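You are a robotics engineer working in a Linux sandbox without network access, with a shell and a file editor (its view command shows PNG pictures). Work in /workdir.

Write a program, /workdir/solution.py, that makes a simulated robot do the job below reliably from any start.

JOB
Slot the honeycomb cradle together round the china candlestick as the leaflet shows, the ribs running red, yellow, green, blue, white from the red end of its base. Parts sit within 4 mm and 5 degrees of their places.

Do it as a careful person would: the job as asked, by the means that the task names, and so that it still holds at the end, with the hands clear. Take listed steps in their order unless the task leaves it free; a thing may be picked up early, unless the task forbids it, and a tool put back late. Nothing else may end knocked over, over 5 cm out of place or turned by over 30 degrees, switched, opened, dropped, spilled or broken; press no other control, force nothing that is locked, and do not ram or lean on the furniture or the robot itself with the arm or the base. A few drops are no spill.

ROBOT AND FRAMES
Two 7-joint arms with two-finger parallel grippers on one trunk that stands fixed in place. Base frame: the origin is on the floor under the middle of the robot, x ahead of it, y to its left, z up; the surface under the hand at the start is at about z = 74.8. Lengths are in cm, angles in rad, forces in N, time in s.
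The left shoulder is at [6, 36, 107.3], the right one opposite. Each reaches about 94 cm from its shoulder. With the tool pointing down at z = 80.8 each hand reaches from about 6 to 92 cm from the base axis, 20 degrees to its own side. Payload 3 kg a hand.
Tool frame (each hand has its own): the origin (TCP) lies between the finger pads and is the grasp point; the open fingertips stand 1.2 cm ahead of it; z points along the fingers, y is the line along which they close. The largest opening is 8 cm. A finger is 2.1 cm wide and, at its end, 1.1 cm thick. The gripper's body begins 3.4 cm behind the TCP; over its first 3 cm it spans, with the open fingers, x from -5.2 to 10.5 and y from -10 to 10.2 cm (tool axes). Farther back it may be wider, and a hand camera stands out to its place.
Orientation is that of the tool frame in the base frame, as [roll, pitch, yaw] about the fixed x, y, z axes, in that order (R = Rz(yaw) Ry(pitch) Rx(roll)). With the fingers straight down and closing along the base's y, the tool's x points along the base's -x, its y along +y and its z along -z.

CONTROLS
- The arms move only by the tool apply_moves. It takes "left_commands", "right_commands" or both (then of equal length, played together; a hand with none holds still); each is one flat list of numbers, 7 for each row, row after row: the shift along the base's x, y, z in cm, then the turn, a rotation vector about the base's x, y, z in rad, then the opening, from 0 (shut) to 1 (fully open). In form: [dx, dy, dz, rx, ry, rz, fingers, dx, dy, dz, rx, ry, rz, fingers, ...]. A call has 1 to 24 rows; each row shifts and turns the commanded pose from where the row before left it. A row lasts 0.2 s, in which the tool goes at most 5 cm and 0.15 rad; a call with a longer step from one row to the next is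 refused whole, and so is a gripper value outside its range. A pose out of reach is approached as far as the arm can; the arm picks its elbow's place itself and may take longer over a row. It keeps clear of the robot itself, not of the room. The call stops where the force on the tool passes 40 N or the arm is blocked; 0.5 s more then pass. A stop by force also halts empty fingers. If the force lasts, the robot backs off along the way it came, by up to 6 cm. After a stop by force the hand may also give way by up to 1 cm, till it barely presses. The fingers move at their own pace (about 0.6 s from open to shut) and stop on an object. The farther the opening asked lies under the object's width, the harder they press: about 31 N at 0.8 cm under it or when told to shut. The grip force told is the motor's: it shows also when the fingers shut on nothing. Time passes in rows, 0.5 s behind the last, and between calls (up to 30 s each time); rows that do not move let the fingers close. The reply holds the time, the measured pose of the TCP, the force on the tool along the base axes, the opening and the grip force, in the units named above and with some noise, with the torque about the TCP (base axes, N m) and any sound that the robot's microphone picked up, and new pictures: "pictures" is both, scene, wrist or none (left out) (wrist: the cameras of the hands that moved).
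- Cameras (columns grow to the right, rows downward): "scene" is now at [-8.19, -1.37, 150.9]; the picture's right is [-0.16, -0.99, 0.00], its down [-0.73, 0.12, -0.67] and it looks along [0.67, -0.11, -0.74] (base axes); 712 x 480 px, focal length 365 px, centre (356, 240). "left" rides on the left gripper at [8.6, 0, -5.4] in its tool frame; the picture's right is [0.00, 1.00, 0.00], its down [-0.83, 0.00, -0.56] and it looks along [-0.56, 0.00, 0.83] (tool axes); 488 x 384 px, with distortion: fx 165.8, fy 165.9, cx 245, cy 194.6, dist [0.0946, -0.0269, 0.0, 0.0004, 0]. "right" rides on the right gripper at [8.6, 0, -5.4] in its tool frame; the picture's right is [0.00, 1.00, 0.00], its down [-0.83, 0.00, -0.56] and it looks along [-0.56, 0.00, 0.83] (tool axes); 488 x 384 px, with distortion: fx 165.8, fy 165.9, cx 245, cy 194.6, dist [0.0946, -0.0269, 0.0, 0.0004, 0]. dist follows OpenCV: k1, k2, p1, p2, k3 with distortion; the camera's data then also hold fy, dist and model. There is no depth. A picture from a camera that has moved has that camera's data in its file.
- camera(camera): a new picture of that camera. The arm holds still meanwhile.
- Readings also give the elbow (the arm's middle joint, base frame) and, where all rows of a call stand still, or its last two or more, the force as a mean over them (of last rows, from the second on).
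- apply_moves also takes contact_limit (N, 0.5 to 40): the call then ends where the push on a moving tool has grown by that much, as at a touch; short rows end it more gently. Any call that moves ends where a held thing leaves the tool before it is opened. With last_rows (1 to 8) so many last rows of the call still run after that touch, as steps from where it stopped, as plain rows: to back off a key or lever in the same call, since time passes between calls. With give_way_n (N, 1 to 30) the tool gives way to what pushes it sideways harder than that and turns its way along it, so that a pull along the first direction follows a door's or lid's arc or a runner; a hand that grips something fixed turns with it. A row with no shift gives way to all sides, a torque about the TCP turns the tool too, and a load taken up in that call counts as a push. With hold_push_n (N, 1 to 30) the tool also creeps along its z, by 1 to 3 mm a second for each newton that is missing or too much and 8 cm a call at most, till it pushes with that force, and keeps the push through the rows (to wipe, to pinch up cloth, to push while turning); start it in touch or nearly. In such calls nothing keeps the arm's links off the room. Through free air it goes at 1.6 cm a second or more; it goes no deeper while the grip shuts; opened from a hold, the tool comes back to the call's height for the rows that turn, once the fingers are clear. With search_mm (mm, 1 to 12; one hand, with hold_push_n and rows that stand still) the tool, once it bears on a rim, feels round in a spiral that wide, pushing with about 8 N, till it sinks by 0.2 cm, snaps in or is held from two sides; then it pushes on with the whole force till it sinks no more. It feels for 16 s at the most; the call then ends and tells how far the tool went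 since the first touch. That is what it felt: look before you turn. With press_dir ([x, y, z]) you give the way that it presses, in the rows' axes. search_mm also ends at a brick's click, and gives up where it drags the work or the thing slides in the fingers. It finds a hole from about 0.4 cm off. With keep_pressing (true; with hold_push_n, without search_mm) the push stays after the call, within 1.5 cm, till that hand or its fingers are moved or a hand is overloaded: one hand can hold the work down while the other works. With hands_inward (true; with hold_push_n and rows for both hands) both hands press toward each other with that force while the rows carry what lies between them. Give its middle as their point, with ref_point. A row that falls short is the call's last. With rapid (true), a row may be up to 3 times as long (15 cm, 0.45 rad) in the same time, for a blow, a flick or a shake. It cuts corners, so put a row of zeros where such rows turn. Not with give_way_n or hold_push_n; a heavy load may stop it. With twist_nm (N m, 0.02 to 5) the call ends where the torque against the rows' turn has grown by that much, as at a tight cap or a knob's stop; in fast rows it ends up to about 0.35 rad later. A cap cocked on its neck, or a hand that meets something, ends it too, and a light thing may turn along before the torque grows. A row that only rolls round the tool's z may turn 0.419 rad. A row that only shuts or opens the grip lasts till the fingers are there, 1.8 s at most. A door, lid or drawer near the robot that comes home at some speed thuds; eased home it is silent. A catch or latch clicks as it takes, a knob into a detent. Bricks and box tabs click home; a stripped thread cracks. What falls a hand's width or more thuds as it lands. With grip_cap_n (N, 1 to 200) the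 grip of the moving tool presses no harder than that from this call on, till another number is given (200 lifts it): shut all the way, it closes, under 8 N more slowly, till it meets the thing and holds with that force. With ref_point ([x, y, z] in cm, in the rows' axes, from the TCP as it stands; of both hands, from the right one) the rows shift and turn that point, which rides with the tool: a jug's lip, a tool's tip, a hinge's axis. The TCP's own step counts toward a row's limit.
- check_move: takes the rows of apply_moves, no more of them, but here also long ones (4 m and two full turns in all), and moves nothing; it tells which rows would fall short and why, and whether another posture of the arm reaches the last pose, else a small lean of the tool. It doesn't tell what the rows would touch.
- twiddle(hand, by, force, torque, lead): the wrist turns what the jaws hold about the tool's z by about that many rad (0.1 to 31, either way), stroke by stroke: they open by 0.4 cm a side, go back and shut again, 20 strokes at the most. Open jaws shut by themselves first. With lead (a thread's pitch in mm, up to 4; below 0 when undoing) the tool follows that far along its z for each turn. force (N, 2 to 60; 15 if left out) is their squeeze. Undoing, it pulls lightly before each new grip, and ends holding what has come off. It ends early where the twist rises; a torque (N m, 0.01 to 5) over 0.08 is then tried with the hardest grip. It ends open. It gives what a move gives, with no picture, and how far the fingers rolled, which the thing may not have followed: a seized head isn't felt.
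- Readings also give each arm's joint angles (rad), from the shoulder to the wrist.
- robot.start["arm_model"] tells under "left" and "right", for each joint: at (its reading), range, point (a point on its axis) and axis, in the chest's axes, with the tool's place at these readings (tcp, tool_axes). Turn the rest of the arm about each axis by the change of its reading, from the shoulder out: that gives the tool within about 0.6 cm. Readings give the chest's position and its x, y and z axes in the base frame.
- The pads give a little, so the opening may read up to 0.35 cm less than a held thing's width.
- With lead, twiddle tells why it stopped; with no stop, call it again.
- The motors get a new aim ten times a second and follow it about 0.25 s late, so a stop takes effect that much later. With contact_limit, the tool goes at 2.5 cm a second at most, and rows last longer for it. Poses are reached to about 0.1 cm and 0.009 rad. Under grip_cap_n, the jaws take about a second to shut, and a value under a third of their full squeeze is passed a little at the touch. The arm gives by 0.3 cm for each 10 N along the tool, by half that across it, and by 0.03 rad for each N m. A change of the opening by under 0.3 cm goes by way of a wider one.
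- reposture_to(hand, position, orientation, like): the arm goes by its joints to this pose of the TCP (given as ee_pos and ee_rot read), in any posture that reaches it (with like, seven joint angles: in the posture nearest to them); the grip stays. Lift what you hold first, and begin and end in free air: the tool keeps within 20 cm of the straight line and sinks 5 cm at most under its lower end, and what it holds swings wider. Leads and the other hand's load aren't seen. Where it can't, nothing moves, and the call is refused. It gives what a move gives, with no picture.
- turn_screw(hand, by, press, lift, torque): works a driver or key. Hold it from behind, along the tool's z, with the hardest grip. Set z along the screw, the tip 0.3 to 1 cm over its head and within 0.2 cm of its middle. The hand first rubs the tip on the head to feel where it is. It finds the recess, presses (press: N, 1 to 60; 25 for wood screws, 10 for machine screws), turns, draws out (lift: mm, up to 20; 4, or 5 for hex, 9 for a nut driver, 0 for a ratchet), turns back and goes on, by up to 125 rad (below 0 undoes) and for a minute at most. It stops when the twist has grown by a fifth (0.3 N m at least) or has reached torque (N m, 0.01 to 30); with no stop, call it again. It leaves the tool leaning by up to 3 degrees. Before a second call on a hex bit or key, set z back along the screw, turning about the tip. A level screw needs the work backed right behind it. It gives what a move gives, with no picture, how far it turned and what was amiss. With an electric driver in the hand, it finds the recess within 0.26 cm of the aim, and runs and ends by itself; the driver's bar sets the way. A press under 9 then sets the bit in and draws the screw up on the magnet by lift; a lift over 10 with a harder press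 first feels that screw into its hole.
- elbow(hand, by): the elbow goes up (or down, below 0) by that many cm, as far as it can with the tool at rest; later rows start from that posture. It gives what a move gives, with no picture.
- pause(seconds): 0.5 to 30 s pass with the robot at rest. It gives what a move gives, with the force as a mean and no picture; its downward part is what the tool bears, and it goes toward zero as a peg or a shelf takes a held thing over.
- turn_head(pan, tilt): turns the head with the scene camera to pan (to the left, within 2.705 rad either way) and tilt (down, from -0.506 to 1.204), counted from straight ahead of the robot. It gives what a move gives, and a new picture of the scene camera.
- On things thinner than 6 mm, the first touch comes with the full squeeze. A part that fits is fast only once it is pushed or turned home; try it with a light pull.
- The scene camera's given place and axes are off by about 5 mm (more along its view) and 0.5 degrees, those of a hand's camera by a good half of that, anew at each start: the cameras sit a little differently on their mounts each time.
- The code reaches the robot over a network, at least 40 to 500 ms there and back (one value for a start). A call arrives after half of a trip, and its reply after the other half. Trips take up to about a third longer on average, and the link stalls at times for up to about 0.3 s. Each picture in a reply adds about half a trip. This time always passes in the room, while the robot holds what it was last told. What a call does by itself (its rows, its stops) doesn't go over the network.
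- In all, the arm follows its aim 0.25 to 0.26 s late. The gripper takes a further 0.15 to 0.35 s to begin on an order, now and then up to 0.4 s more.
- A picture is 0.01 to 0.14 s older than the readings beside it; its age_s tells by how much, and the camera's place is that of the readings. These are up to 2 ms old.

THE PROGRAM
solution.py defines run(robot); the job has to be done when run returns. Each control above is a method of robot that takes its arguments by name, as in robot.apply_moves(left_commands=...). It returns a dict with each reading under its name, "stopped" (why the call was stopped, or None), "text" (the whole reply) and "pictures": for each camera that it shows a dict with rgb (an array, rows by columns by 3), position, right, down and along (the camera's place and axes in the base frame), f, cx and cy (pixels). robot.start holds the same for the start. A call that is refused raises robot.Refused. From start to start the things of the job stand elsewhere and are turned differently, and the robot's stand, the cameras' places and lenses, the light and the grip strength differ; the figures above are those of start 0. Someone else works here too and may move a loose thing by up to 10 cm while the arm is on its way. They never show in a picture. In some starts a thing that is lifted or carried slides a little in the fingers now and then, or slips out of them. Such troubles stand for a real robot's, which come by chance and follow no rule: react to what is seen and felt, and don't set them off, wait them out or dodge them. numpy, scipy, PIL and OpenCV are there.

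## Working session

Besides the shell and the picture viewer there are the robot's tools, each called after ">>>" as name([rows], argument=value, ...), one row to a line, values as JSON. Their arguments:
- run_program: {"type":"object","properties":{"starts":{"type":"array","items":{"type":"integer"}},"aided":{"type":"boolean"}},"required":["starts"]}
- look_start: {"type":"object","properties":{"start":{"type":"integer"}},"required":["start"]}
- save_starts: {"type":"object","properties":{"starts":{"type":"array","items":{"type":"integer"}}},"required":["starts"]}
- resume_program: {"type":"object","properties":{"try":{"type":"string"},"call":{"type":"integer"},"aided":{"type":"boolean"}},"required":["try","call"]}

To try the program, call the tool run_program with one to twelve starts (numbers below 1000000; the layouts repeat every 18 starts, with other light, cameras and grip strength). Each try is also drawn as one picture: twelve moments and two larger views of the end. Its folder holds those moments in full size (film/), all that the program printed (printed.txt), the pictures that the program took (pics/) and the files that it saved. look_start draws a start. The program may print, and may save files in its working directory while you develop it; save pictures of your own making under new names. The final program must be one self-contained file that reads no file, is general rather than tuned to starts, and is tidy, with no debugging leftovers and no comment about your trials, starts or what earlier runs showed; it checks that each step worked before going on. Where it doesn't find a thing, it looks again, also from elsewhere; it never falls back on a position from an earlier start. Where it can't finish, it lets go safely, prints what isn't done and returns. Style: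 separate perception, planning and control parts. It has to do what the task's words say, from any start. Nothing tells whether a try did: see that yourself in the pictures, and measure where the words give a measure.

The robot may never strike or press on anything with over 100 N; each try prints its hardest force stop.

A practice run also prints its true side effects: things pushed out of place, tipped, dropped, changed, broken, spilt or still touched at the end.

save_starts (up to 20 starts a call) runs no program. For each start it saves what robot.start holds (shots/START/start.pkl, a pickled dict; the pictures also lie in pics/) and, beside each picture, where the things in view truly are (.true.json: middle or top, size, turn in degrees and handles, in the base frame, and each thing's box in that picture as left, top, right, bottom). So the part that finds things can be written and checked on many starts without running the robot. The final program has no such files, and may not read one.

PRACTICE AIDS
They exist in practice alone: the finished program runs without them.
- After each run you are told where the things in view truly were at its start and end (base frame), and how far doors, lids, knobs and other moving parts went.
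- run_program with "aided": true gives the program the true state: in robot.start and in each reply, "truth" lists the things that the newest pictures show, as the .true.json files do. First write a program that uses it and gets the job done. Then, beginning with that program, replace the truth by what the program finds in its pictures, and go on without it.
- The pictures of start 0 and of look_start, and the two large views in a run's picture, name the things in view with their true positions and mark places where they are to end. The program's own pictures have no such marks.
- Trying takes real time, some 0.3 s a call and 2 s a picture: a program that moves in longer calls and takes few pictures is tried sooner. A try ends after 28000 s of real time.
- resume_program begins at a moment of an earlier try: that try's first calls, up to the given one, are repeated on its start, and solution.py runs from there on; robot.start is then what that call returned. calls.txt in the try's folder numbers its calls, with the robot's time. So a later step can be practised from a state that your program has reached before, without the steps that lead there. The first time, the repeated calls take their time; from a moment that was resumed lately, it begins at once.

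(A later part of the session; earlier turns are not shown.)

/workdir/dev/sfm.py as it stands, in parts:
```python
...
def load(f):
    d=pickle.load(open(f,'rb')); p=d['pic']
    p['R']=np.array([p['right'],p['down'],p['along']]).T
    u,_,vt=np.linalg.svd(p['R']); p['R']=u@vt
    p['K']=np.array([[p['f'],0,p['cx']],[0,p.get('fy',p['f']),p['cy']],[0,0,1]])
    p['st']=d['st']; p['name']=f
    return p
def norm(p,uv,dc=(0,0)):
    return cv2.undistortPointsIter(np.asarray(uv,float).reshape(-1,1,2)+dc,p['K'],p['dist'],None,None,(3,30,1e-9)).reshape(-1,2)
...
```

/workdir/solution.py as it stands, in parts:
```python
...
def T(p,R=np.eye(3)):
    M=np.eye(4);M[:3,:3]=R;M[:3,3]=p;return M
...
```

View /workdir/v/a.png

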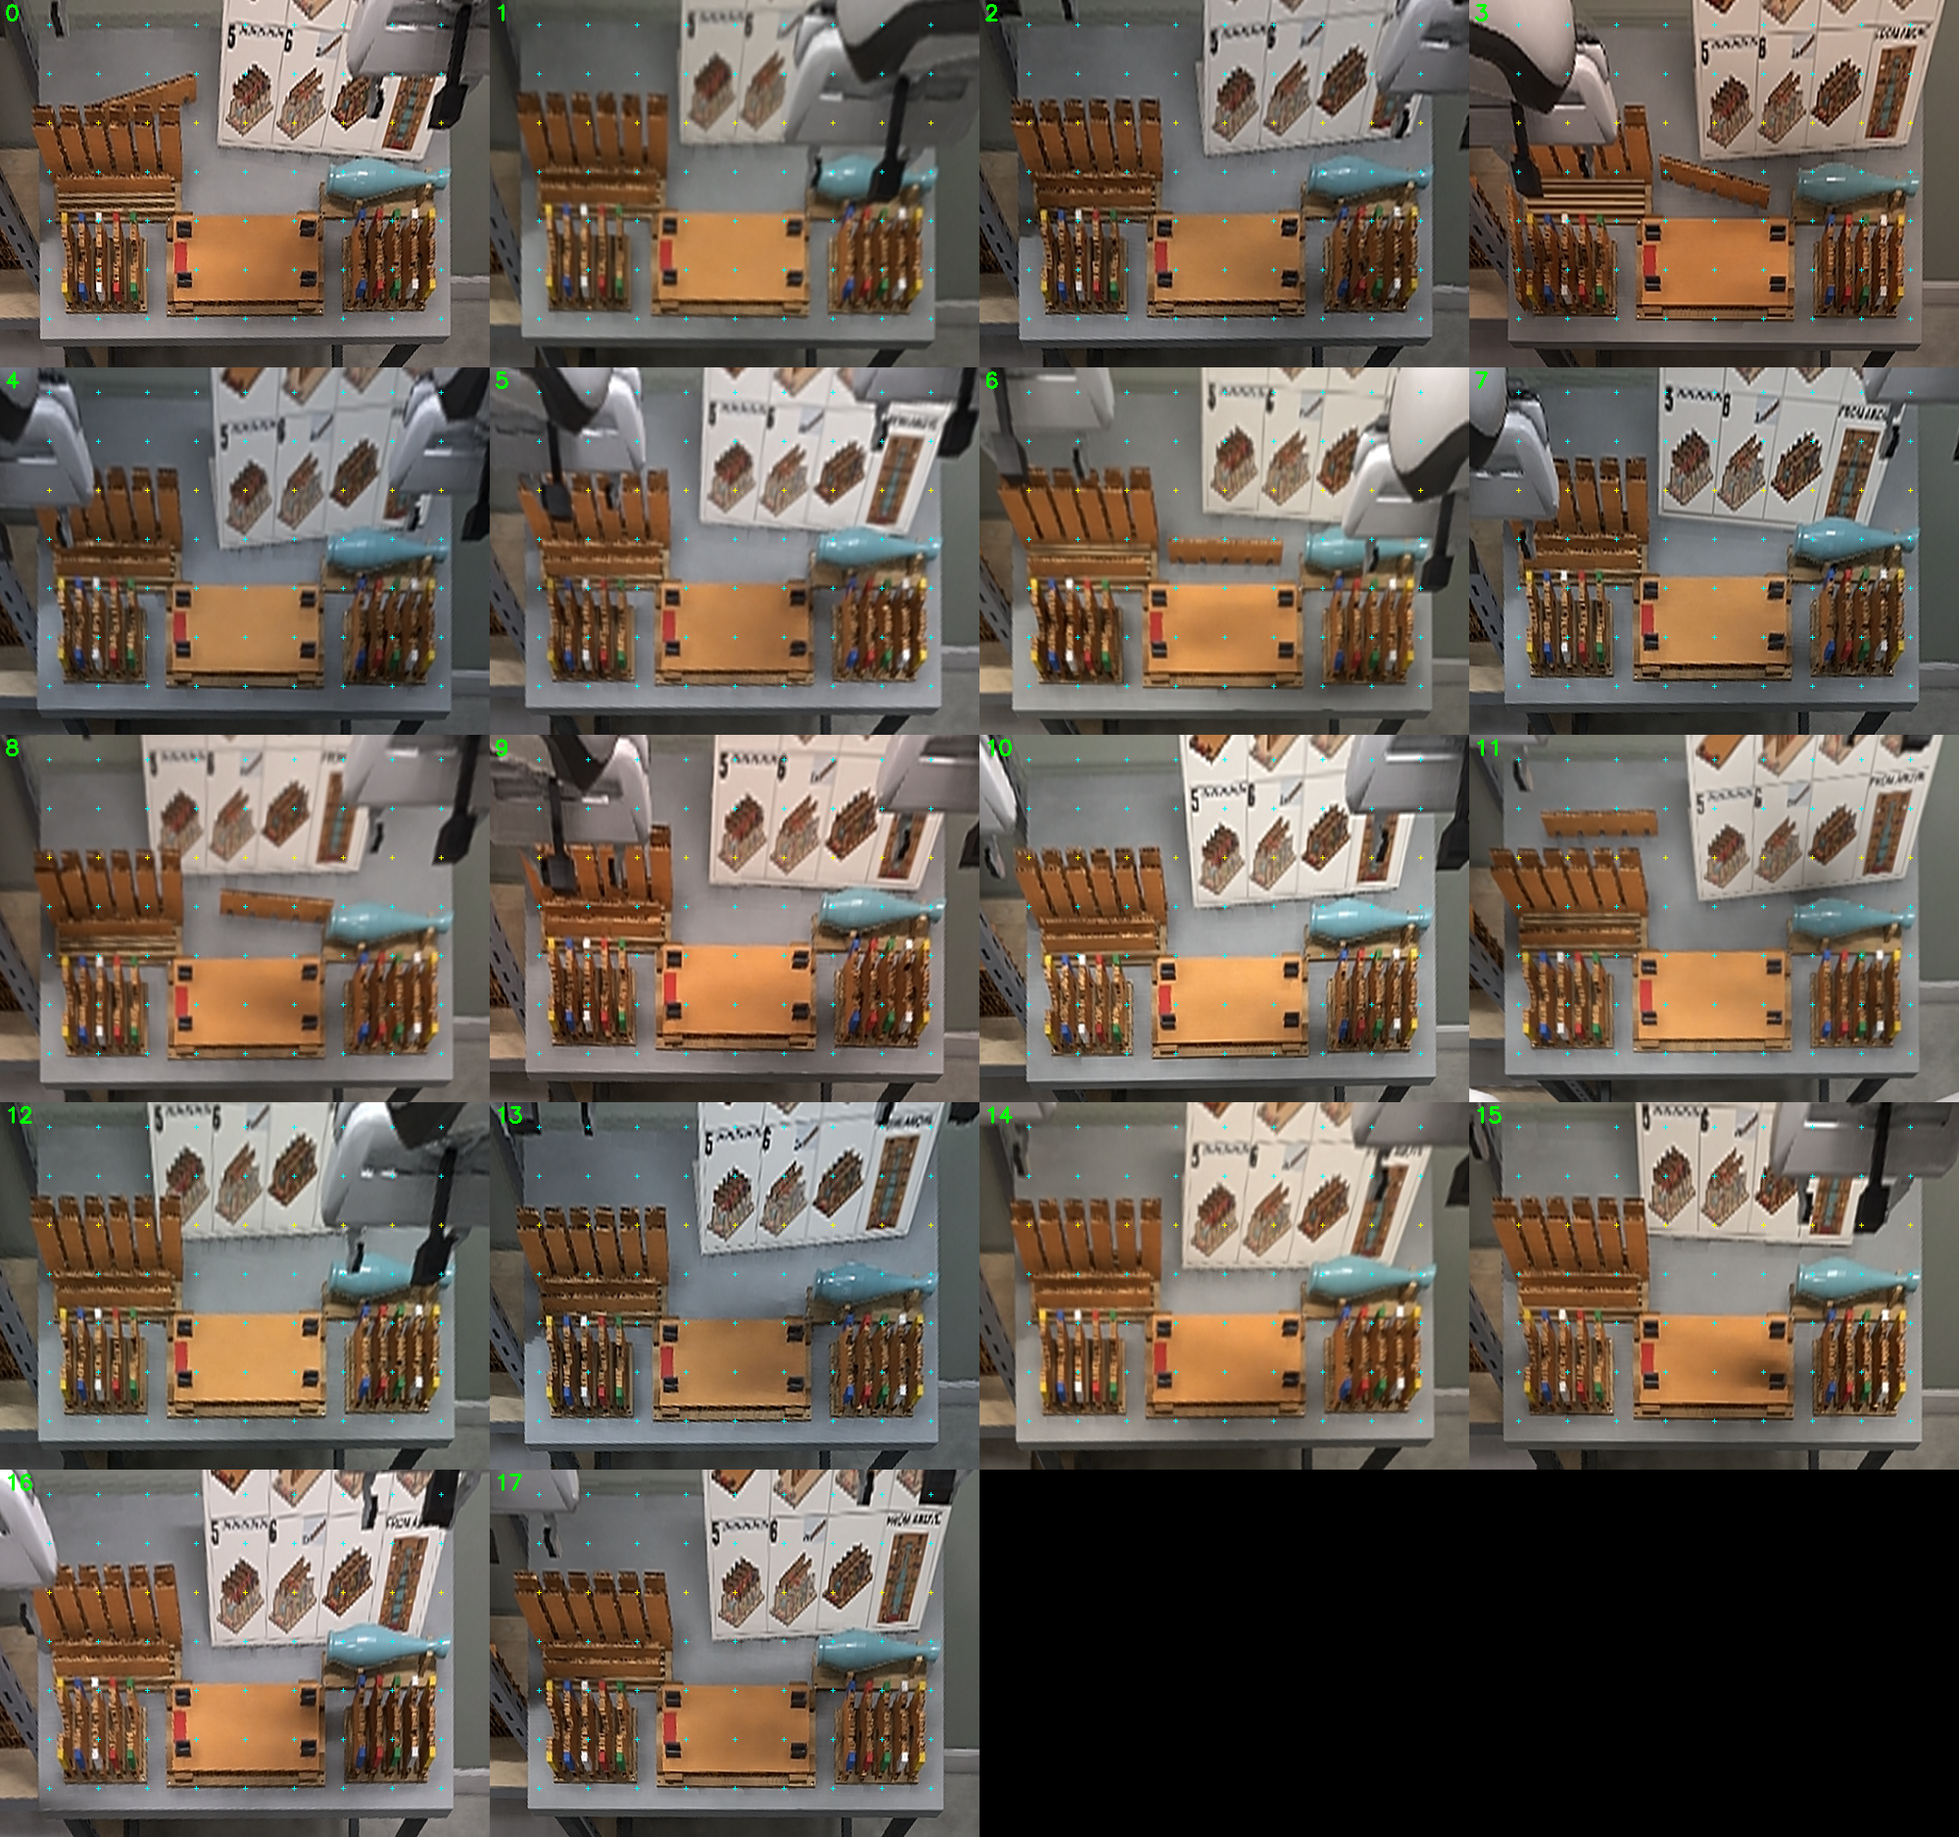

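```bash
mkdir -p /workdir/src && cd /workdir && cat > src/a_head.py <<'E'
"""Slot the honeycomb cradle together round the china candlestick.

Lengths are in cm and angles in degrees unless a name says otherwise.  A pose is a 4 x 4 matrix in the
robot's base frame.  The file has five sections: geometry, the kit, perception, planning and control,
followed by the job that ties them together.
"""
import itertools
from dataclasses import dataclass, field

import cv2
import numpy as np
from scipy import ndimage
from scipy.optimize import least_squares
from scipy.spatial.transform import Rotation

HANDS = ("left", "right")
SIDE = {"left": 1, "right": -1}


class GiveUp(Exception):
    """The job cannot be carried on."""


# ======================================================================================================
# Geometry
# ======================================================================================================

def shift(x=0.0, y=0.0, z=0.0):
    pose = np.eye(4)
    pose[:3, 3] = x, y, z
    return pose


def turn(axis, degrees):
    pose = np.eye(4)
    pose[:3, :3] = Rotation.from_euler(axis, degrees, degrees=True).as_matrix()
    return pose


def make_pose(position, rotation):
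    pose = shift(*position)
    pose[:3, :3] = rotation
    return pose


def inverse(pose):
    return make_pose(-pose[:3, :3].T @ pose[:3, 3], pose[:3, :3].T)


def apply(pose, points):
    return np.asarray(points, float) @ pose[:3, :3].T + pose[:3, 3]


def raised(pose, height):
    return shift(z=height) @ pose


def rotvec(rotation):
    return Rotation.from_matrix(rotation).as_rotvec()


def matrix(vector):
    return Rotation.from_rotvec(vector).as_matrix()


def unit(vectors):
    return vectors / np.maximum(np.linalg.norm(vectors, axis=-1, keepdims=True), 1e-9)


def heading(vector):
    return np.degrees(np.arctan2(vector[1], vector[0]))


DOWN = turn("y", 180)  # fingers straight down, closing along y, the camera on the robot's side


def boxes(pose, spans):
    """Boxes given as (x0, x1, y0, y1, z0, z1) in a frame, as rows of centre, half sizes and axes."""
    spans = np.reshape(np.asarray(spans, float), (-1, 3, 2))
    axes = np.tile(pose[:3, :3].T.ravel(), (len(spans), 1))
    return np.hstack([apply(pose, spans.mean(2)), np.diff(spans)[..., 0] / 2, axes])


def gap(first, second, far=3.0):
    """The least clearance between two sets of boxes, below zero where they overlap, at most far."""
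    if not len(first) or not len(second):
        return far
    bounds = [np.einsum("ni,nij->nj", b[:, 3:6], np.abs(b[:, 6:]).reshape(-1, 3, 3)) for b in (first, second)]
    apart = np.abs(first[:, None, :3] - second[:, :3]) - bounds[0][:, None] - bounds[1]
    i, j = np.nonzero(apart.max(2) < far)
    if not len(i):
        return far
    a, b = first[i], second[j]
    axes_a, axes_b = a[:, 6:].reshape(-1, 3, 3), b[:, 6:].reshape(-1, 3, 3)
    crossed = unit(np.cross(axes_a[:, :, None], axes_b[:, None]).reshape(-1, 9, 3))
    normals = np.concatenate([axes_a, axes_b, crossed], 1)
    clear = np.abs(normals @ (a[:, :3] - b[:, :3])[..., None])
    for box, axes in ((a, axes_a), (b, axes_b)):
        clear -= np.abs(normals @ axes.transpose(0, 2, 1)) @ box[:, 3:6, None]
    clear[np.linalg.norm(normals, axis=2) < 0.5] = -np.inf
    return min(far, clear.max(1).min())


E
cat > src/b_kit.py <<'E'
# ======================================================================================================
# The kit: shapes of the parts and their places in the cradle
# ======================================================================================================
# The cradle's frame lies in the middle of the base's top, x from the red end to the white end, z up.
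# A board's frame lies in the middle of its lower edge, x along it, y across it, z up.
# The candlestick's frame lies in the middle of its axis, x from the foot to the socket.

COLOURS = ("red", "yellow", "green", "blue", "white")
STATIONS = (-9.0, -4.5, 0.0, 4.5, 9.0)
BOARD = {"wall": (13.3, 9.2), "lower": (7.5, 5.0), "upper": (7.5, 5.2), "rail": (11.2, 3.6)}  # half length, height
BENCH_LEVEL, RACK_LEVEL = -2.3, -1.5  # heights from the base's top
STICK_PROFILE = np.array([
    (-11.5, 2.0), (-11.2, 2.08), (-10.3, 1.65), (-9.0, 1.9), (-7.0, 2.5), (-4.8, 2.9), (-2.0, 2.5), (0.0, 2.05),
    (2.0, 1.5), (4.0, 1.13), (6.0, 0.92), (8.3, 0.8), (9.5, 0.9), (10.5, 1.45), (11.5, 1.55)])


@dataclass(eq=False)
class Part:
    kind: str
    colour: str = ""
    pose: np.ndarray = None
    seated: bool = False

    @property
    def name(self):
        names = {"wall": "side wall", "lower": "lower rib", "upper": "upper rib", "rail": "top rail",
                 "stick": "candlestick"}
        return f"{self.colour} {names[self.kind]}".strip()

    def solid(self, pose=None):
        """Boxes that enclose the part."""
        pose = self.pose if pose is None else pose
        if self.kind == "stick":
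            return boxes(pose, [(a, b, -r, r, -r, r) for a, b, r in
                                ((-11.5, -8.5, 2.1), (-8.5, -1.0, 2.9), (-1.0, 3.0, 2.3), (3.0, 11.5, 1.55))])
        half, height = BOARD[self.kind]
        return boxes(pose, (-half, half, -0.5, 0.5, 0, height))


def seats(kind, colour=""):
    """The places of this kind of part in the cradle's frame."""
    if kind == "wall":
        return [shift(y=5.0), shift(y=-5.0)]
    if kind == "rail":
        return [shift(y=2.8, z=8.0), shift(y=-2.8, z=8.0)]
    if kind == "stick":
        return [shift(z=5.0)]
    return [shift(STATIONS[COLOURS.index(colour)], 0, 5.0 if kind == "upper" else 0.0) @ turn("z", 90)]


@dataclass
class Bench:
    """What is known of the work place."""
    cradle: np.ndarray = None
    parts: list = field(default_factory=list)
    fixtures: list = field(default_factory=list)

    @property
    def level(self):
        return self.cradle[2, 3]

    def spot(self, ahead, left, up):
        """A point counted from the base's middle, along the robot's axes."""
        return self.cradle[:3, 3] + (ahead, left, up)

    def obstacles(self, without=None):
        """Boxes of all that stands on the bench.  The space beside the bench's rear part counts as taken."""
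        room = boxes(shift(*self.cradle[:3, 3]), [
            (-16, 60, -43, 43, -8, BENCH_LEVEL), (2, 60, 44, 90, -8, 70), (2, 60, -90, -50, -8, 70)])
        base = boxes(self.cradle, [(-16.5, 16.5, -10.5, 10.5, BENCH_LEVEL, 0), (10.8, 13.8, -6, 6, 0, 1.5),
                                   (-13.8, -10.8, -6, 6, 0, 1.5)])
        parts = [p.solid() for p in self.parts if p is not without and p.pose is not None]
        return np.vstack([room, base, *self.fixtures, *parts])


E
cat > src/d_plan.py <<'E'
# ======================================================================================================
# Planning
# ======================================================================================================

SHOULDER = {hand: np.array([6.0, 36.0 * side, 107.3]) for hand, side in SIDE.items()}
ARM_LENGTH = 71.3  # shoulder to wrist, a little short of the stretched arm
HAND_BODY = [(-2.0, 2.0, -8.4, 7.0, -3.4, -2.3), (-3.1, 3.1, -8.4, 7.0, -3.4, -2.7),
             (-3.5, 3.5, -10.2, 10.2, -4.0, -3.35), (-4.5, 4.5, -10.2, 10.2, -12.6, -4.0),
             (-5.3, -4.0, -3.0, 3.0, -9.0, -4.4), (6.5, 10.5, -2.3, 2.3, -9.0, -4.5),
             (0.0, 9.0, -2.3, 2.3, -13.0, -6.8), (-5.0, 5.0, -5.0, 5.0, -28.0, -12.6)]
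SLACK = 0.8  # how much wider than a part the fingers stand when they pass over it


def wrist_centre(hand, tool):
    root = tool[:3, 3] - 20.7 * tool[:3, 2]
    inward = SHOULDER[hand] - root
    return root + 8.8 * unit(inward - tool[:3, 2] * (inward @ tool[:3, 2]))


def stretch(hand, tool):
    return np.linalg.norm(wrist_centre(hand, tool) - SHOULDER[hand])


def split_yaw(hand, tool):
    """The tool's turn about the vertical, counted the way the wrist takes to it, and the tilt that remains."""
    x, y, z, w = Rotation.from_matrix(tool[:3, :3] @ DOWN[:3, :3].T).as_quat()
    yaw = 2 * np.degrees(np.arctan2(z, w))
    middle = heading(tool[:3, 3] - SHOULDER[hand]) - 45 * SIDE[hand]
    yaw = middle + (yaw - middle + 180) % 360 - 180
    return yaw, rotvec((turn("z", -yaw) @ tool @ DOWN.T)[:3, :3])


def reachable(hand, tool):
    middle = heading(tool[:3, 3] - SHOULDER[hand]) - 45 * SIDE[hand]
    return stretch(hand, tool) < ARM_LENGTH and abs(split_yaw(hand, tool)[0] - middle) < 158


def pulled_in(hand, tool, spare=1.0):
    """The pose drawn toward the shoulder till the arm has some length to spare."""
    for _ in range(60):
        if stretch(hand, tool) < ARM_LENGTH - spare:
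            break
        tool = shift(*0.7 * unit(SHOULDER[hand][:2] - tool[:2, 3])) @ tool
    return tool


def between(hand, start, end, step=4.5, step_degrees=8.0):
    """Poses from start to end along a straight line, turning the way that the wrist allows."""
    (yaw_a, tilt_a), (yaw_b, tilt_b) = split_yaw(hand, start), split_yaw(hand, end)
    angle = np.hypot(yaw_b - yaw_a, np.degrees(np.linalg.norm(tilt_b - tilt_a)))
    count = int(max(1, np.ceil(np.linalg.norm(end[:3, 3] - start[:3, 3]) / step), np.ceil(angle / step_degrees)))
    return [make_pose(start[:3, 3] + t * (end[:3, 3] - start[:3, 3]),
                      turn("z", yaw_a + t * (yaw_b - yaw_a))[:3, :3] @ matrix(tilt_a + t * (tilt_b - tilt_a))
                      @ DOWN[:3, :3]) for t in np.arange(1, count + 1) / count]


def follow(hand, start, waypoints, step=4.5, step_degrees=8.0):
    return [pose for a, b in zip([start, *waypoints], waypoints) for pose in between(hand, a, b, step, step_degrees)]


def finger_boxes(tool, opening):
    inner = opening / 2
    return boxes(tool, [(-wide, wide, *sorted((side * inner, side * (inner + thick))), back, front)
                        for side in (1, -1)
                        for wide, thick, back, front in ((1.1, 1.1, -0.4, 1.2), (1.2, 2.1, -3.4, -0.39))])


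def hand_boxes(hand, tool, opening):
    wrist = boxes(shift(*wrist_centre(hand, tool)), (-6.5, 6.5, -6.5, 6.5, -6, 6))
    return np.vstack([finger_boxes(tool, opening), boxes(tool, HAND_BODY), wrist])


def route(hand, start, end, bench, opening, load=None, grasp=None):
    """Waypoints up from start, across and down to end that keep the hand and its load clear, or None."""
    obstacles = bench.obstacles(without=load)

    def swept(poses):
        held = [load.solid(pose @ inverse(grasp)) for pose in poses] if load else []
        return np.vstack([hand_boxes(hand, pose, opening) for pose in poses] + held)

    def lifted(pose, height):
        return raised(pose, max(0.0, height - pose[2, 3]))

    hubs = [None] + [bench.spot(ahead, left * SIDE[hand], 0) for ahead, left in ((-2, 12), (-12, 20), (4, 0))]
    for rise, hub in itertools.product((8, 11, 14, 17, 20, 23, 27), hubs):
        first, last = lifted(start, bench.level + rise), lifted(end, bench.level + rise)
        middle = [] if hub is None else [
            make_pose((*hub[:2], max(first[2, 3], last[2, 3])), pose[:3, :3]) for pose in (first, last)]
        poses = [first] + follow(hand, first, [*middle, last], 3.0, 12.0)
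        if max(stretch(hand, pose) for pose in poses[1:]) > ARM_LENGTH + 0.5:
            continue
        if gap(swept(poses[1:]), obstacles) > min(1.5, gap(swept([last]), obstacles[:3]) - 0.1) and (
                gap(swept([first]), obstacles[3:]) > 1.5 or rise > 20):
            return [first, *middle, last, end]
    return None


@dataclass
class Transfer:
    """One way to take a part from where it is to a goal."""
    hand: str
    grasp: np.ndarray    # the tool in the part's frame
    source: np.ndarray   # the part when the fingers have shut on it
    goal: np.ndarray     # the part when it is let go
    opening: float
    cost: float

    @property
    def pick(self):
        return self.source @ self.grasp

    @property
    def place(self):
        return self.goal @ self.grasp


def board_grasps(kind):
    """Grasps on a board's upper edge as (tool in the board's frame, cost), from good to poor."""
    half, height = BOARD[kind]
    spots = {"wall": (2.25, 6.75, 11.4), "lower": (4.2, half - 0.25), "upper": (0.0, 4.5, half - 0.25),
             "rail": (0.0, 2.6, 5.5, 8.0, half - 0.6)}[kind]
    for along in sorted({sign * a for a in spots for sign in (1, -1)}):
        outward = np.sign(along)
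        for tilt in (0, 10, 22, 35, 50) if abs(along) > 4.3 else (0,):
            for flip, depth in itertools.product((0, 180), (0.8, 0.25, 0.1, -0.1)):
                if depth < 0.25 and tilt == 0:
                    continue
                tool = shift(along, 0, height - depth) @ turn("y", outward * tilt) @ turn("z", flip) @ DOWN
                camera_outside = tilt > 0 and tool[2, 0] < 0
                yield tool, 0.25 * abs(along) + 0.05 * tilt + 1.5 * (0.8 - depth) + 0.6 * camera_outside


def stick_grasps():
    """Grasps across the candlestick's flank: near its balance point, and slim enough to pass between the walls."""
    for flip in (0, 180):
        yield shift(0.2, 0, 0.5) @ turn("z", flip) @ DOWN, 0.0


def transfers(part, goals, bench, hands=HANDS):
    """All ways to take the part to one of the goals that fit the arms and the room, the best first."""
    obstacles = bench.obstacles(without=part)
    is_stick = part.kind == "stick"
    width = 4.5 if is_stick else 1.0
    in_rack = part.pose[2, 3] > bench.level + (BENCH_LEVEL + RACK_LEVEL) / 2
    leans = (0,) if is_stick else (0, 4, 7, 10, 13) if in_rack else (0, 6, 12, 20, 30)
    ends = [(goal @ turn("z", spin) @ turn("x", lean), 0.5 * abs(lean) + 0.01 * k) for k, goal in enumerate(goals)
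            for spin in ((0,) if is_stick else (0, 180)) for lean in ((0, 2.5, -2.5) if part.kind == "wall" else (0,))]
    found = []
    for grasp, grasp_cost in stick_grasps() if is_stick else board_grasps(part.kind):
        if gap(boxes(grasp, HAND_BODY), part.solid(np.eye(4))) < (-0.7 if is_stick else 0.3):
            continue
        for hand in hands:
            places = []
            for goal, cost in ends:
                tool = goal @ grasp
                if reachable(hand, tool) and reachable(hand, raised(tool, 10)):
                    clear = 1.0 if is_stick else gap(hand_boxes(hand, tool, width + SLACK), obstacles)
                    if clear > 0.05:
                        places.append((goal, cost + pose_cost(hand, tool, clear)))
            for lean in sorted({sign * a for a in leans for sign in (1, -1)}) if places else ():
                source = part.pose @ turn("x", lean)
                tool = source @ grasp
                sway = np.sin(np.radians(abs(lean))) * (grasp[2, 3] + 0.5)
                opening = width + SLACK + 2 * sway + 0.8 * is_stick
                if not (reachable(hand, tool) and stretch(hand, source @ shift(z=12) @ grasp) < ARM_LENGTH + 0.3):
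                    continue
                passing = [hand_boxes(hand, raised(tool, up), opening) for up in (0, 3, 6, 10)]
                clear = gap(np.vstack(passing + [part.solid(source @ shift(z=2))]), obstacles)
                if clear < 0.05:
                    continue
                cost = grasp_cost + 0.22 * abs(lean) + pose_cost(hand, tool, clear)
                for goal, place_cost in places:
                    spin = abs(split_yaw(hand, tool)[0] - split_yaw(hand, goal @ grasp)[0])
                    found.append(Transfer(hand, grasp, source, goal, opening, cost + place_cost + 0.006 * spin))
    return sorted(found, key=lambda t: t.cost)


def pose_cost(hand, tool, clear):
    """Tight places, a stretched arm and a wrist turned far round all count against a pose."""
    middle = heading(tool[:3, 3] - SHOULDER[hand]) - 45 * SIDE[hand]
    wound = max(0.0, abs(split_yaw(hand, tool)[0] - middle) - 125)
    reach = stretch(hand, tool)
    return 1.0 * max(0.0, 0.8 - clear) + 0.5 * max(0.0, reach - 69.5) + 0.02 * reach + 0.02 * wound


def looking_at(point, yaw, back, up, aside=0.0, tilt=0.0):
    """The tool pose that puts its camera behind and above a point, facing it along yaw."""
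    camera = shift(*point) @ turn("z", yaw) @ shift(-back, aside, up) @ turn("y", -tilt) @ DOWN
    return camera @ shift(-8.6, 0, 5.4)


E
cat > src/e_control.py <<'E'
# ======================================================================================================
# Control
# ======================================================================================================

class Arms:
    """Moves the hands between poses and keeps the newest readings."""

    def __init__(self, robot):
        self.robot = robot
        self.state = dict(robot.start)
        self.opening = {hand: 8.0 for hand in HANDS}

    def pose(self, hand):
        return make_pose(self.state[f"{hand}_ee_pos"],
                         Rotation.from_euler("xyz", self.state[f"{hand}_ee_rot"]).as_matrix())

    def width(self, hand):
        return self.state[f"{hand}_grip_width"]

    def _rows(self, hand, poses):
        """Rows through the poses.  Steps too small for the arm to take are carried over to the next row."""
        rows, at = [], self.pose(hand)
        for pose in poses:
            step, spin = pose[:3, 3] - at[:3, 3], rotvec(pose[:3, :3] @ at[:3, :3].T)
            step *= np.linalg.norm(step) > 0.055
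            spin *= np.linalg.norm(spin) > 0.0055
            rows.append([*step, *spin, self.opening[hand] / 8])
            at = make_pose(at[:3, 3] + step, matrix(spin) @ at[:3, :3])
        return rows

    def _still(self, hand, count):
        return [[0.0] * 6 + [self.opening[hand] / 8]] * count

    def _play(self, hand, rows, picture=False, **options):
        """Runs the rows and tells whether all of them ran."""
        for first in range(0, len(rows), 24):
            if picture and first + 24 >= len(rows):
                options["pictures"] = "wrist"
            commands = [float(value) for row in rows[first:first + 24] for value in row]
            self.state.update(self.robot.apply_moves(**{f"{hand}_commands": commands}, **options))
            if self.state["stopped"]:
                return False
        return True

    def can_follow(self, hand, waypoints):
        rows = self._rows(hand, follow(hand, self.pose(hand), waypoints, 200.0, 80.0))[:24]
        try:
            reply = self.robot.check_move(**{f"{hand}_commands": [float(v) for row in rows for v in row]})
        except self.robot.Refused:
            return False
        return "fall short" not in reply["text"]

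    def move(self, hand, waypoints, step=4.5, opening=None):
        """Goes through free air and tells whether the hand arrived."""
        if opening is not None:
            self.opening[hand] = min(8.0, opening)
        rows = self._rows(hand, follow(hand, self.pose(hand), waypoints, step)) + self._still(hand, 1)
        return self._play(hand, rows) and np.linalg.norm(self.pose(hand)[:3, 3] - waypoints[-1][:3, 3]) < 1.0

    def align(self, hand, goal):
        """Takes out the last millimetre.  A small turn is made as a larger one there and back."""
        for _ in range(2):
            at = self.pose(hand)
            off, spin = goal[:3, 3] - at[:3, 3], rotvec(goal[:3, :3] @ at[:3, :3].T)
            if np.linalg.norm(off[:2]) < 0.06 and abs(off[2]) < 0.15 and np.linalg.norm(spin) < 0.004:
                return
            detour = [make_pose(at[:3, 3], matrix(-0.007 * unit(spin)) @ at[:3, :3])]
            poses = (detour if 0.003 < np.linalg.norm(spin) < 0.006 else []) + between(hand, at, goal, 1.0)
            self._play(hand, self._rows(hand, poses) + self._still(hand, 2))

    def feel(self, hand, goal, limit, step=0.4):
        """Goes slowly to the goal, or to where something pushes back.  Returns the way that is left."""
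        rows = self._rows(hand, between(hand, self.pose(hand), goal, step))
        self._play(hand, rows, contact_limit=limit)
        return np.linalg.norm(goal[:3, 3] - self.pose(hand)[:3, 3])

    def grip(self, hand, opening, **options):
        self.opening[hand] = min(8.0, opening)
        self._play(hand, self._still(hand, 3), **options)
        return self.width(hand)

    def picture(self, camera):
        return self.robot.camera(camera=camera)["pictures"][camera]


E
cat > dev/recorder.py <<'E'


# ---------------------------------------------------------------- development recorder
import pickle, sys
class Recorder:
    def __init__(s, robot):
        s.r = robot; s.Refused = robot.Refused; s.log = []; s.tag = ''; s.start = robot.start
        s.truth = robot.start.get('truth'); s.n = 0; s.keep('start', {}, robot.start); s.last = {}
    def keep(s, name, args, o):
        e = {k: v for k, v in o.items() if k != 'pictures'}
        e['pictures'] = {c: dict(p, rgb=cv2.imencode('.png', p['rgb'])[1]) for c, p in (o.get('pictures') or {}).items()}
        if o.get('truth') is not None: s.truth = o['truth']
        s.log.append(dict(call=name, args=args, tag=s.tag, reply=e))
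    def __getattr__(s, name):
        def call(**args):
            s.n += 1
            try: o = getattr(s.r, name)(**args)
            except s.Refused as e:
                print('   REFUSED', name, e); raise
            s.keep(name, args, o)
            if name == 'apply_moves':
                h = 'left' if 'left_commands' in args else 'right'
                extra = [l for l in o['text'].split('\n') if not l.startswith(('left', 'right', 'time', 'chest', 'head'))]
                print(f"  #{s.n} {o['time_s']:.1f} {h[0]} {s.tag} n{len(args[h+'_commands'])//7}", o[h+'_ee_pos'], 'F', o.get(h+'_mean force', o[h+'_ft_force']), o[h+'_ft_torque'], 'w', o[h+'_grip_width'], o[h+'_gripper_force'], 'q', np.round(o[h+'_joint angles'][3:], 1), ' '.join(extra)[:200])
            if name == 'check_move' and 'fall short' in o['text']: print('   check', o['text'][:160].replace('\n', ' '))
            return o
        return call
    def save(s):
        pickle.dump(s.log, open('log.pkl', 'wb'))
E
cat > dev/job7.py <<'E'
KIND={'wall':'wall','lower':'lower','upper':'upper','rail':'rail','candlestick':'stick'}
def truth_pose(t):
    c=t['centre']
    if 'cand' in t['name']: return shift(*c)@turn('z',-90)
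    return shift(c[0],c[1],t['foot_top_z'][0])@turn('z',t['yaw'])
def kind_of(t):
    for k,v in KIND.items():
        if k in t['name']: return v,(t['name'].split('-')[0] if 'taped' in t['name'] else '')
    return None
def run(robot):
    np.set_printoptions(suppress=True,linewidth=200,precision=2)
    rec=Recorder(robot)
    try: work(rec)
    finally: rec.save()
def work(rec):
    arms=Arms(rec); bench=Bench()
    def nearest(part,pose):
        L=[t for t in rec.truth if kind_of(t)==(part.kind,part.colour)]
        c=apply(pose,[0,0,0 if part.kind=='stick' else BOARD[part.kind][1]/2])
        return (min(L,key=lambda t:np.linalg.norm(t['centre']-c)) if L else None),c
    def report(word,part,pose):
        t,c=nearest(part,pose)
        if t is None: print('  ',word,'unseen'); return 0
        d=np.array(t['centre'])-c
        print('  ',word,part.name,'off',d,'yaw',t['yaw'],round(heading(pose[:3,0])),'tilt',t['tilt'],'z',t['foot_top_z'],'!!!' if np.linalg.norm(d)>0.25 else '')
        return np.linalg.norm(d)
    def pic(c,tag): rec.tag=tag; return arms.picture(c)
    g=[t for t in rec.truth if t['name']=='cradle base'][0]['centre']
    bench.cradle=shift(g[0],g[1],76.3)@turn('z',-90)
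    def park(h):
        rec.tag='park'
        return go(h,shift(*bench.spot(-12,31*SIDE[h],24))@turn('z',-65*SIDE[h])@turn('y',-15)@DOWN,8)
    def go(h,pose,opening=None,load=None,grasp=None,step=4.5):
        way=route(h,arms.pose(h),pose,bench,max(arms.opening[h],opening or 0),load,grasp)
        if way is None: print('   NO ROUTE'); return False
        return arms.move(h,way,step,opening)
    for h in HANDS:
        p=arms.pose(h); rec.tag='aside'
        arms.move(h,[shift(p[0,3],bench.spot(0,32*SIDE[h],0)[1],max(p[2,3],103))@DOWN,shift(*bench.spot(-12,32*SIDE[h],26))@DOWN])
    pic('scene','scene')
    for t in rec.truth:
        if kind_of(t): bench.parts.append(Part(*kind_of(t),truth_pose(t)))
    print(len(bench.parts),'parts')
    bench.fixtures.append(boxes(shift(*bench.spot(23,-16,BENCH_LEVEL))@turn('y',20),(0,2,-22,22,0,27)))
    for h in ('right','left'):
        s=SIDE[h]; arms.grip(h,8)
        for point,yaw,back,up,tilt in (((-2,28,3),0,6,18,0),((14,25,4),0,9,19,0),((12,12,2),-70,12,21,0),((3,4,0),-25,9,20,0),((0,2,0),0,2,22,-25),((8,24,3),40,9,19,0)):
            rec.tag='survey'
            go(h,pulled_in(h,looking_at(bench.spot(point[0],s*point[1],point[2]),s*yaw,back,up,0,tilt)))
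            pic(h,'survey')
        park(h)
    def inspect(h,part,tag,pose=None):
        top=apply(part.pose if pose is None else pose,[0,0,2.9 if part.kind=='stick' else BOARD[part.kind][1]])
        for aside in (-4,4):
            for up in (13,16,19):
                M=looking_at(top,0,7,up,aside)
                M[1,3]=np.clip(M[1,3],*(bench.cradle[1,3]+np.array([-36,30])))
                M=pulled_in(h,M)
                if gap(hand_boxes(h,M,8),bench.obstacles())>1.5: break
            rec.tag=tag; go(h,M,8); pic(h,tag)
    def do(part,goals):
        print('=====',part.name)
        for attempt in range(3):
            t,c=nearest(part,part.pose)
            if report('before',part,part.pose)>0.25 and t: 
                part.pose=truth_pose(t)
            if t and part.kind!='stick' and t['tilt']>10: print('FALLEN'); return
            options=transfers(part,goals,bench); plan=None; tried=0
            for o in options:
                if o.hand not in work.free: 
                    park('left' if o.hand=='right' else 'right'); work.free={o.hand}
                a=route(o.hand,arms.pose(o.hand),raised(o.pick,3),bench,8)
                out=o.source@shift(z=2.5)@o.grasp
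                b=route(o.hand,out,raised(o.place,2.5),bench,1,part,o.grasp)
                if not a or not b: print('   no route',bool(a),bool(b)); continue
                tried+=1
                if arms.can_follow(o.hand,a+[o.pick,out]+b+[o.place]): plan=o; break
                if tried>25: break
            if plan is None: print('NO PLAN',len(options)); return
            h=plan.hand; G=plan.grasp; other='left' if h=='right' else 'right'
            print('   plan',h,'of',len(options),'at',G[:3,3],'z',G[:3,2],'yaw',round(split_yaw(h,plan.pick)[0]),round(split_yaw(h,plan.place)[0]),'lean',np.degrees(plan.source[:2,2]),np.degrees(plan.goal[:2,2]),'cost',round(plan.cost,1),'stretch',round(stretch(h,plan.pick),1),round(stretch(h,plan.place),1))
            inspect(h,part,'inspect')
            rec.tag='pre'; go(h,raised(plan.pick,3.0+2*(part.kind=='stick')),plan.opening); arms.align(h,raised(plan.pick,3.0+2*(part.kind=='stick'))); pic(h,'pre')
            if report('pre',part,part.pose)>0.4: arms.move(h,[raised(arms.pose(h),6)]); continue
            rec.tag='down'; left=arms.feel(h,plan.pick,5,0.5); print('   left',round(left,2))
            rec.tag='grip'; w=arms.grip(h,0); pic(h,'held'); report('held',part,arms.pose(h)@inverse(G))
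            rec.tag='lift'; arms.move(h,[out],0.7); pic(h,'lifted'); report('lifted',part,arms.pose(h)@inverse(G))
            rise={'wall':1.5,'lower':7.2,'upper':4.2,'rail':2.2,'stick':7.1}[part.kind]+0.8
            if part.kind=='lower': rise=10
            hover=raised(plan.place,rise)
            rec.tag='carry'; go(h,hover,None,part,G,2.5 if part.kind=='stick' else 4); arms.align(h,hover)
            pic(h,'hover'); pic(other,'watch'); 
            off=report('hover',part,arms.pose(h)@inverse(G))
            if off>0.25: pic('scene','trouble')
            if arms.width(h)<0.5:
                print('LOST'); arms.move(h,[raised(arms.pose(h),6)],opening=8); pic(h,'trouble'); pic('scene','trouble'); print([t for t in rec.truth if kind_of(t)==(part.kind,part.colour)])
                t,c=nearest(part,plan.goal); part.pose=truth_pose(t); continue
            place=plan.place
            if off>0.25:
                t,c=nearest(part,arms.pose(h)@inverse(G)); d=np.array(t['centre'])-c
                place=shift(*-d)@place; arms.move(h,[raised(place,rise+1)]); arms.align(h,raised(place,rise+1))
            rec.tag='insert'; left=arms.feel(h,raised(place,-0.3),6); print('   above seat',round(arms.pose(h)[2,3]-place[2,3],2))
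            pic(h,'in'); report('in',part,arms.pose(h)@inverse(G))
            rec.tag='release'; arms.grip(h,arms.width(h)+(0.45 if part.kind=='stick' else SLACK+0.1))
            rec.tag='clear'; arms.move(h,[raised(arms.pose(h),rise+2)],1.5)
            goal=min(goals,key=lambda g:np.linalg.norm(g[:3,3]-plan.goal[:3,3]))
            part.pose=goal; part.seated=True
            inspect(h,part,'verify'); off=report('RESULT',part,goal); work.results.append((part.name,round(off,2)))
            return goal
    work.free={'left','right'}; work.results=[]
    for kind in ('wall','lower','stick','upper','rail'):
        parts=[p for p in bench.parts if p.kind==kind]
        if kind in ('wall','rail'):
            goals=[bench.cradle@s for s in seats(kind)]
            for p in sorted(parts,key=lambda p:p.pose[0,3]):
                g=do(p,goals[:1]); goals=goals[1:]
        else:
            for p in sorted(parts,key=lambda p:COLOURS.index(p.colour) if p.colour else 0):
                do(p,[bench.cradle@s for s in seats(kind,p.colour)])
    for h in HANDS: park(h)
    pic('scene','end')
    print('\n'*2500, [r for r in work.results if r[1]>0.25], len(work.results))
E
cat src/a_head.py src/b_kit.py src/d_plan.py src/e_control.py dev/recorder.py dev/job7.py > solution.py
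cat > dev/plantest.py <<'E'
import sys,pickle,json,time; sys.path.insert(0,'.')
from solution import *
np.set_printoptions(suppress=True,linewidth=200,precision=2)
for k in map(int,sys.argv[1:]):
    tr={}
    for c in ('scene','left','right'):
        for t in json.load(open(f'shots/{k}/pics/000_{c}.true.json')): tr[(t['name'],tuple(t['centre']))]=t
    tr=list(tr.values()); bench=Bench()
    g=[t for t in tr if t['name']=='cradle base'][0]['centre']; bench.cradle=shift(g[0],g[1],76.3)@turn('z',-90)
    bench.parts=[Part(*kind_of(t),truth_pose(t)) for t in tr if kind_of(t)]
    bench.fixtures.append(boxes(shift(*bench.spot(23,-16,BENCH_LEVEL))@turn('y',20),(0,2,-22,22,0,27)))
    print('START',k,g,len(bench.parts))
    for kind in ('wall','lower','stick','upper','rail'):
        parts=sorted([p for p in bench.parts if p.kind==kind],key=lambda p:COLOURS.index(p.colour) if p.colour else p.pose[0,3])
        for i,p in enumerate(parts):
            goal=bench.cradle@seats(kind,p.colour)[i if kind in('wall','rail') else 0]
            t0=time.time(); o=transfers(p,[goal],bench); t1=time.time()
            if o:
                plan=o[0];h=plan.hand;G=plan.grasp
                b=route(h,plan.source@shift(z=2.5)@G,raised(plan.place,2.5),bench,1,p,G)
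                print('  ',p.name,h,'of',len(o),'at',G[:3,3],'z',G[:3,2],'yaw',round(split_yaw(h,plan.pick)[0]),round(split_yaw(h,plan.place)[0]),'lean',np.degrees(plan.source[:2,2]),np.degrees(plan.goal[:2,2]),'cost',round(plan.cost,1),'str',round(stretch(h,plan.pick),1),round(stretch(h,plan.place),1),'t %.1f %.1f'%(t1-t0,time.time()-t1),b and (len(b),round(b[0][2,3],1)))
            else: print('  ',p.name,'NONE')
            p.pose=goal
E
head -c 400 shots/1/pics/000_scene.true.json; python3 dev/plantest.py 1 3
```

```text
{"time_s": 0.0, "things": [{"name": "slotted side wall", "centre": [85.5, 11.5, 79.4], "size": [26.6, 1.0, 9.2], "yaw": -90.0, "tilt": 0, "foot_top_z": [74.8, 84.0], "box": [254, 203, 327, 228]}, {"name": "slotted top rail", "centre": [79.3, 11.5, 76.6], "size": [22.4, 1.0, 3.6], "yaw": -90.0, "tilt": 0, "foot_top_z": [74.8, 78.4], "box": [261, 226, 323, 237]}, {"name": "slotted side wall", "centrTraceback (most recent call last):
  File "/workdir/dev/plantest.py", line 7, in <module>
    for t in json.load(open(f'shots/{k}/pics/000_{c}.true.json')): tr[(t['name'],tuple(t['centre']))]=t
                                                                       ~^^^^^^^^
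TypeError: string indices must be integers, not 'str'
```

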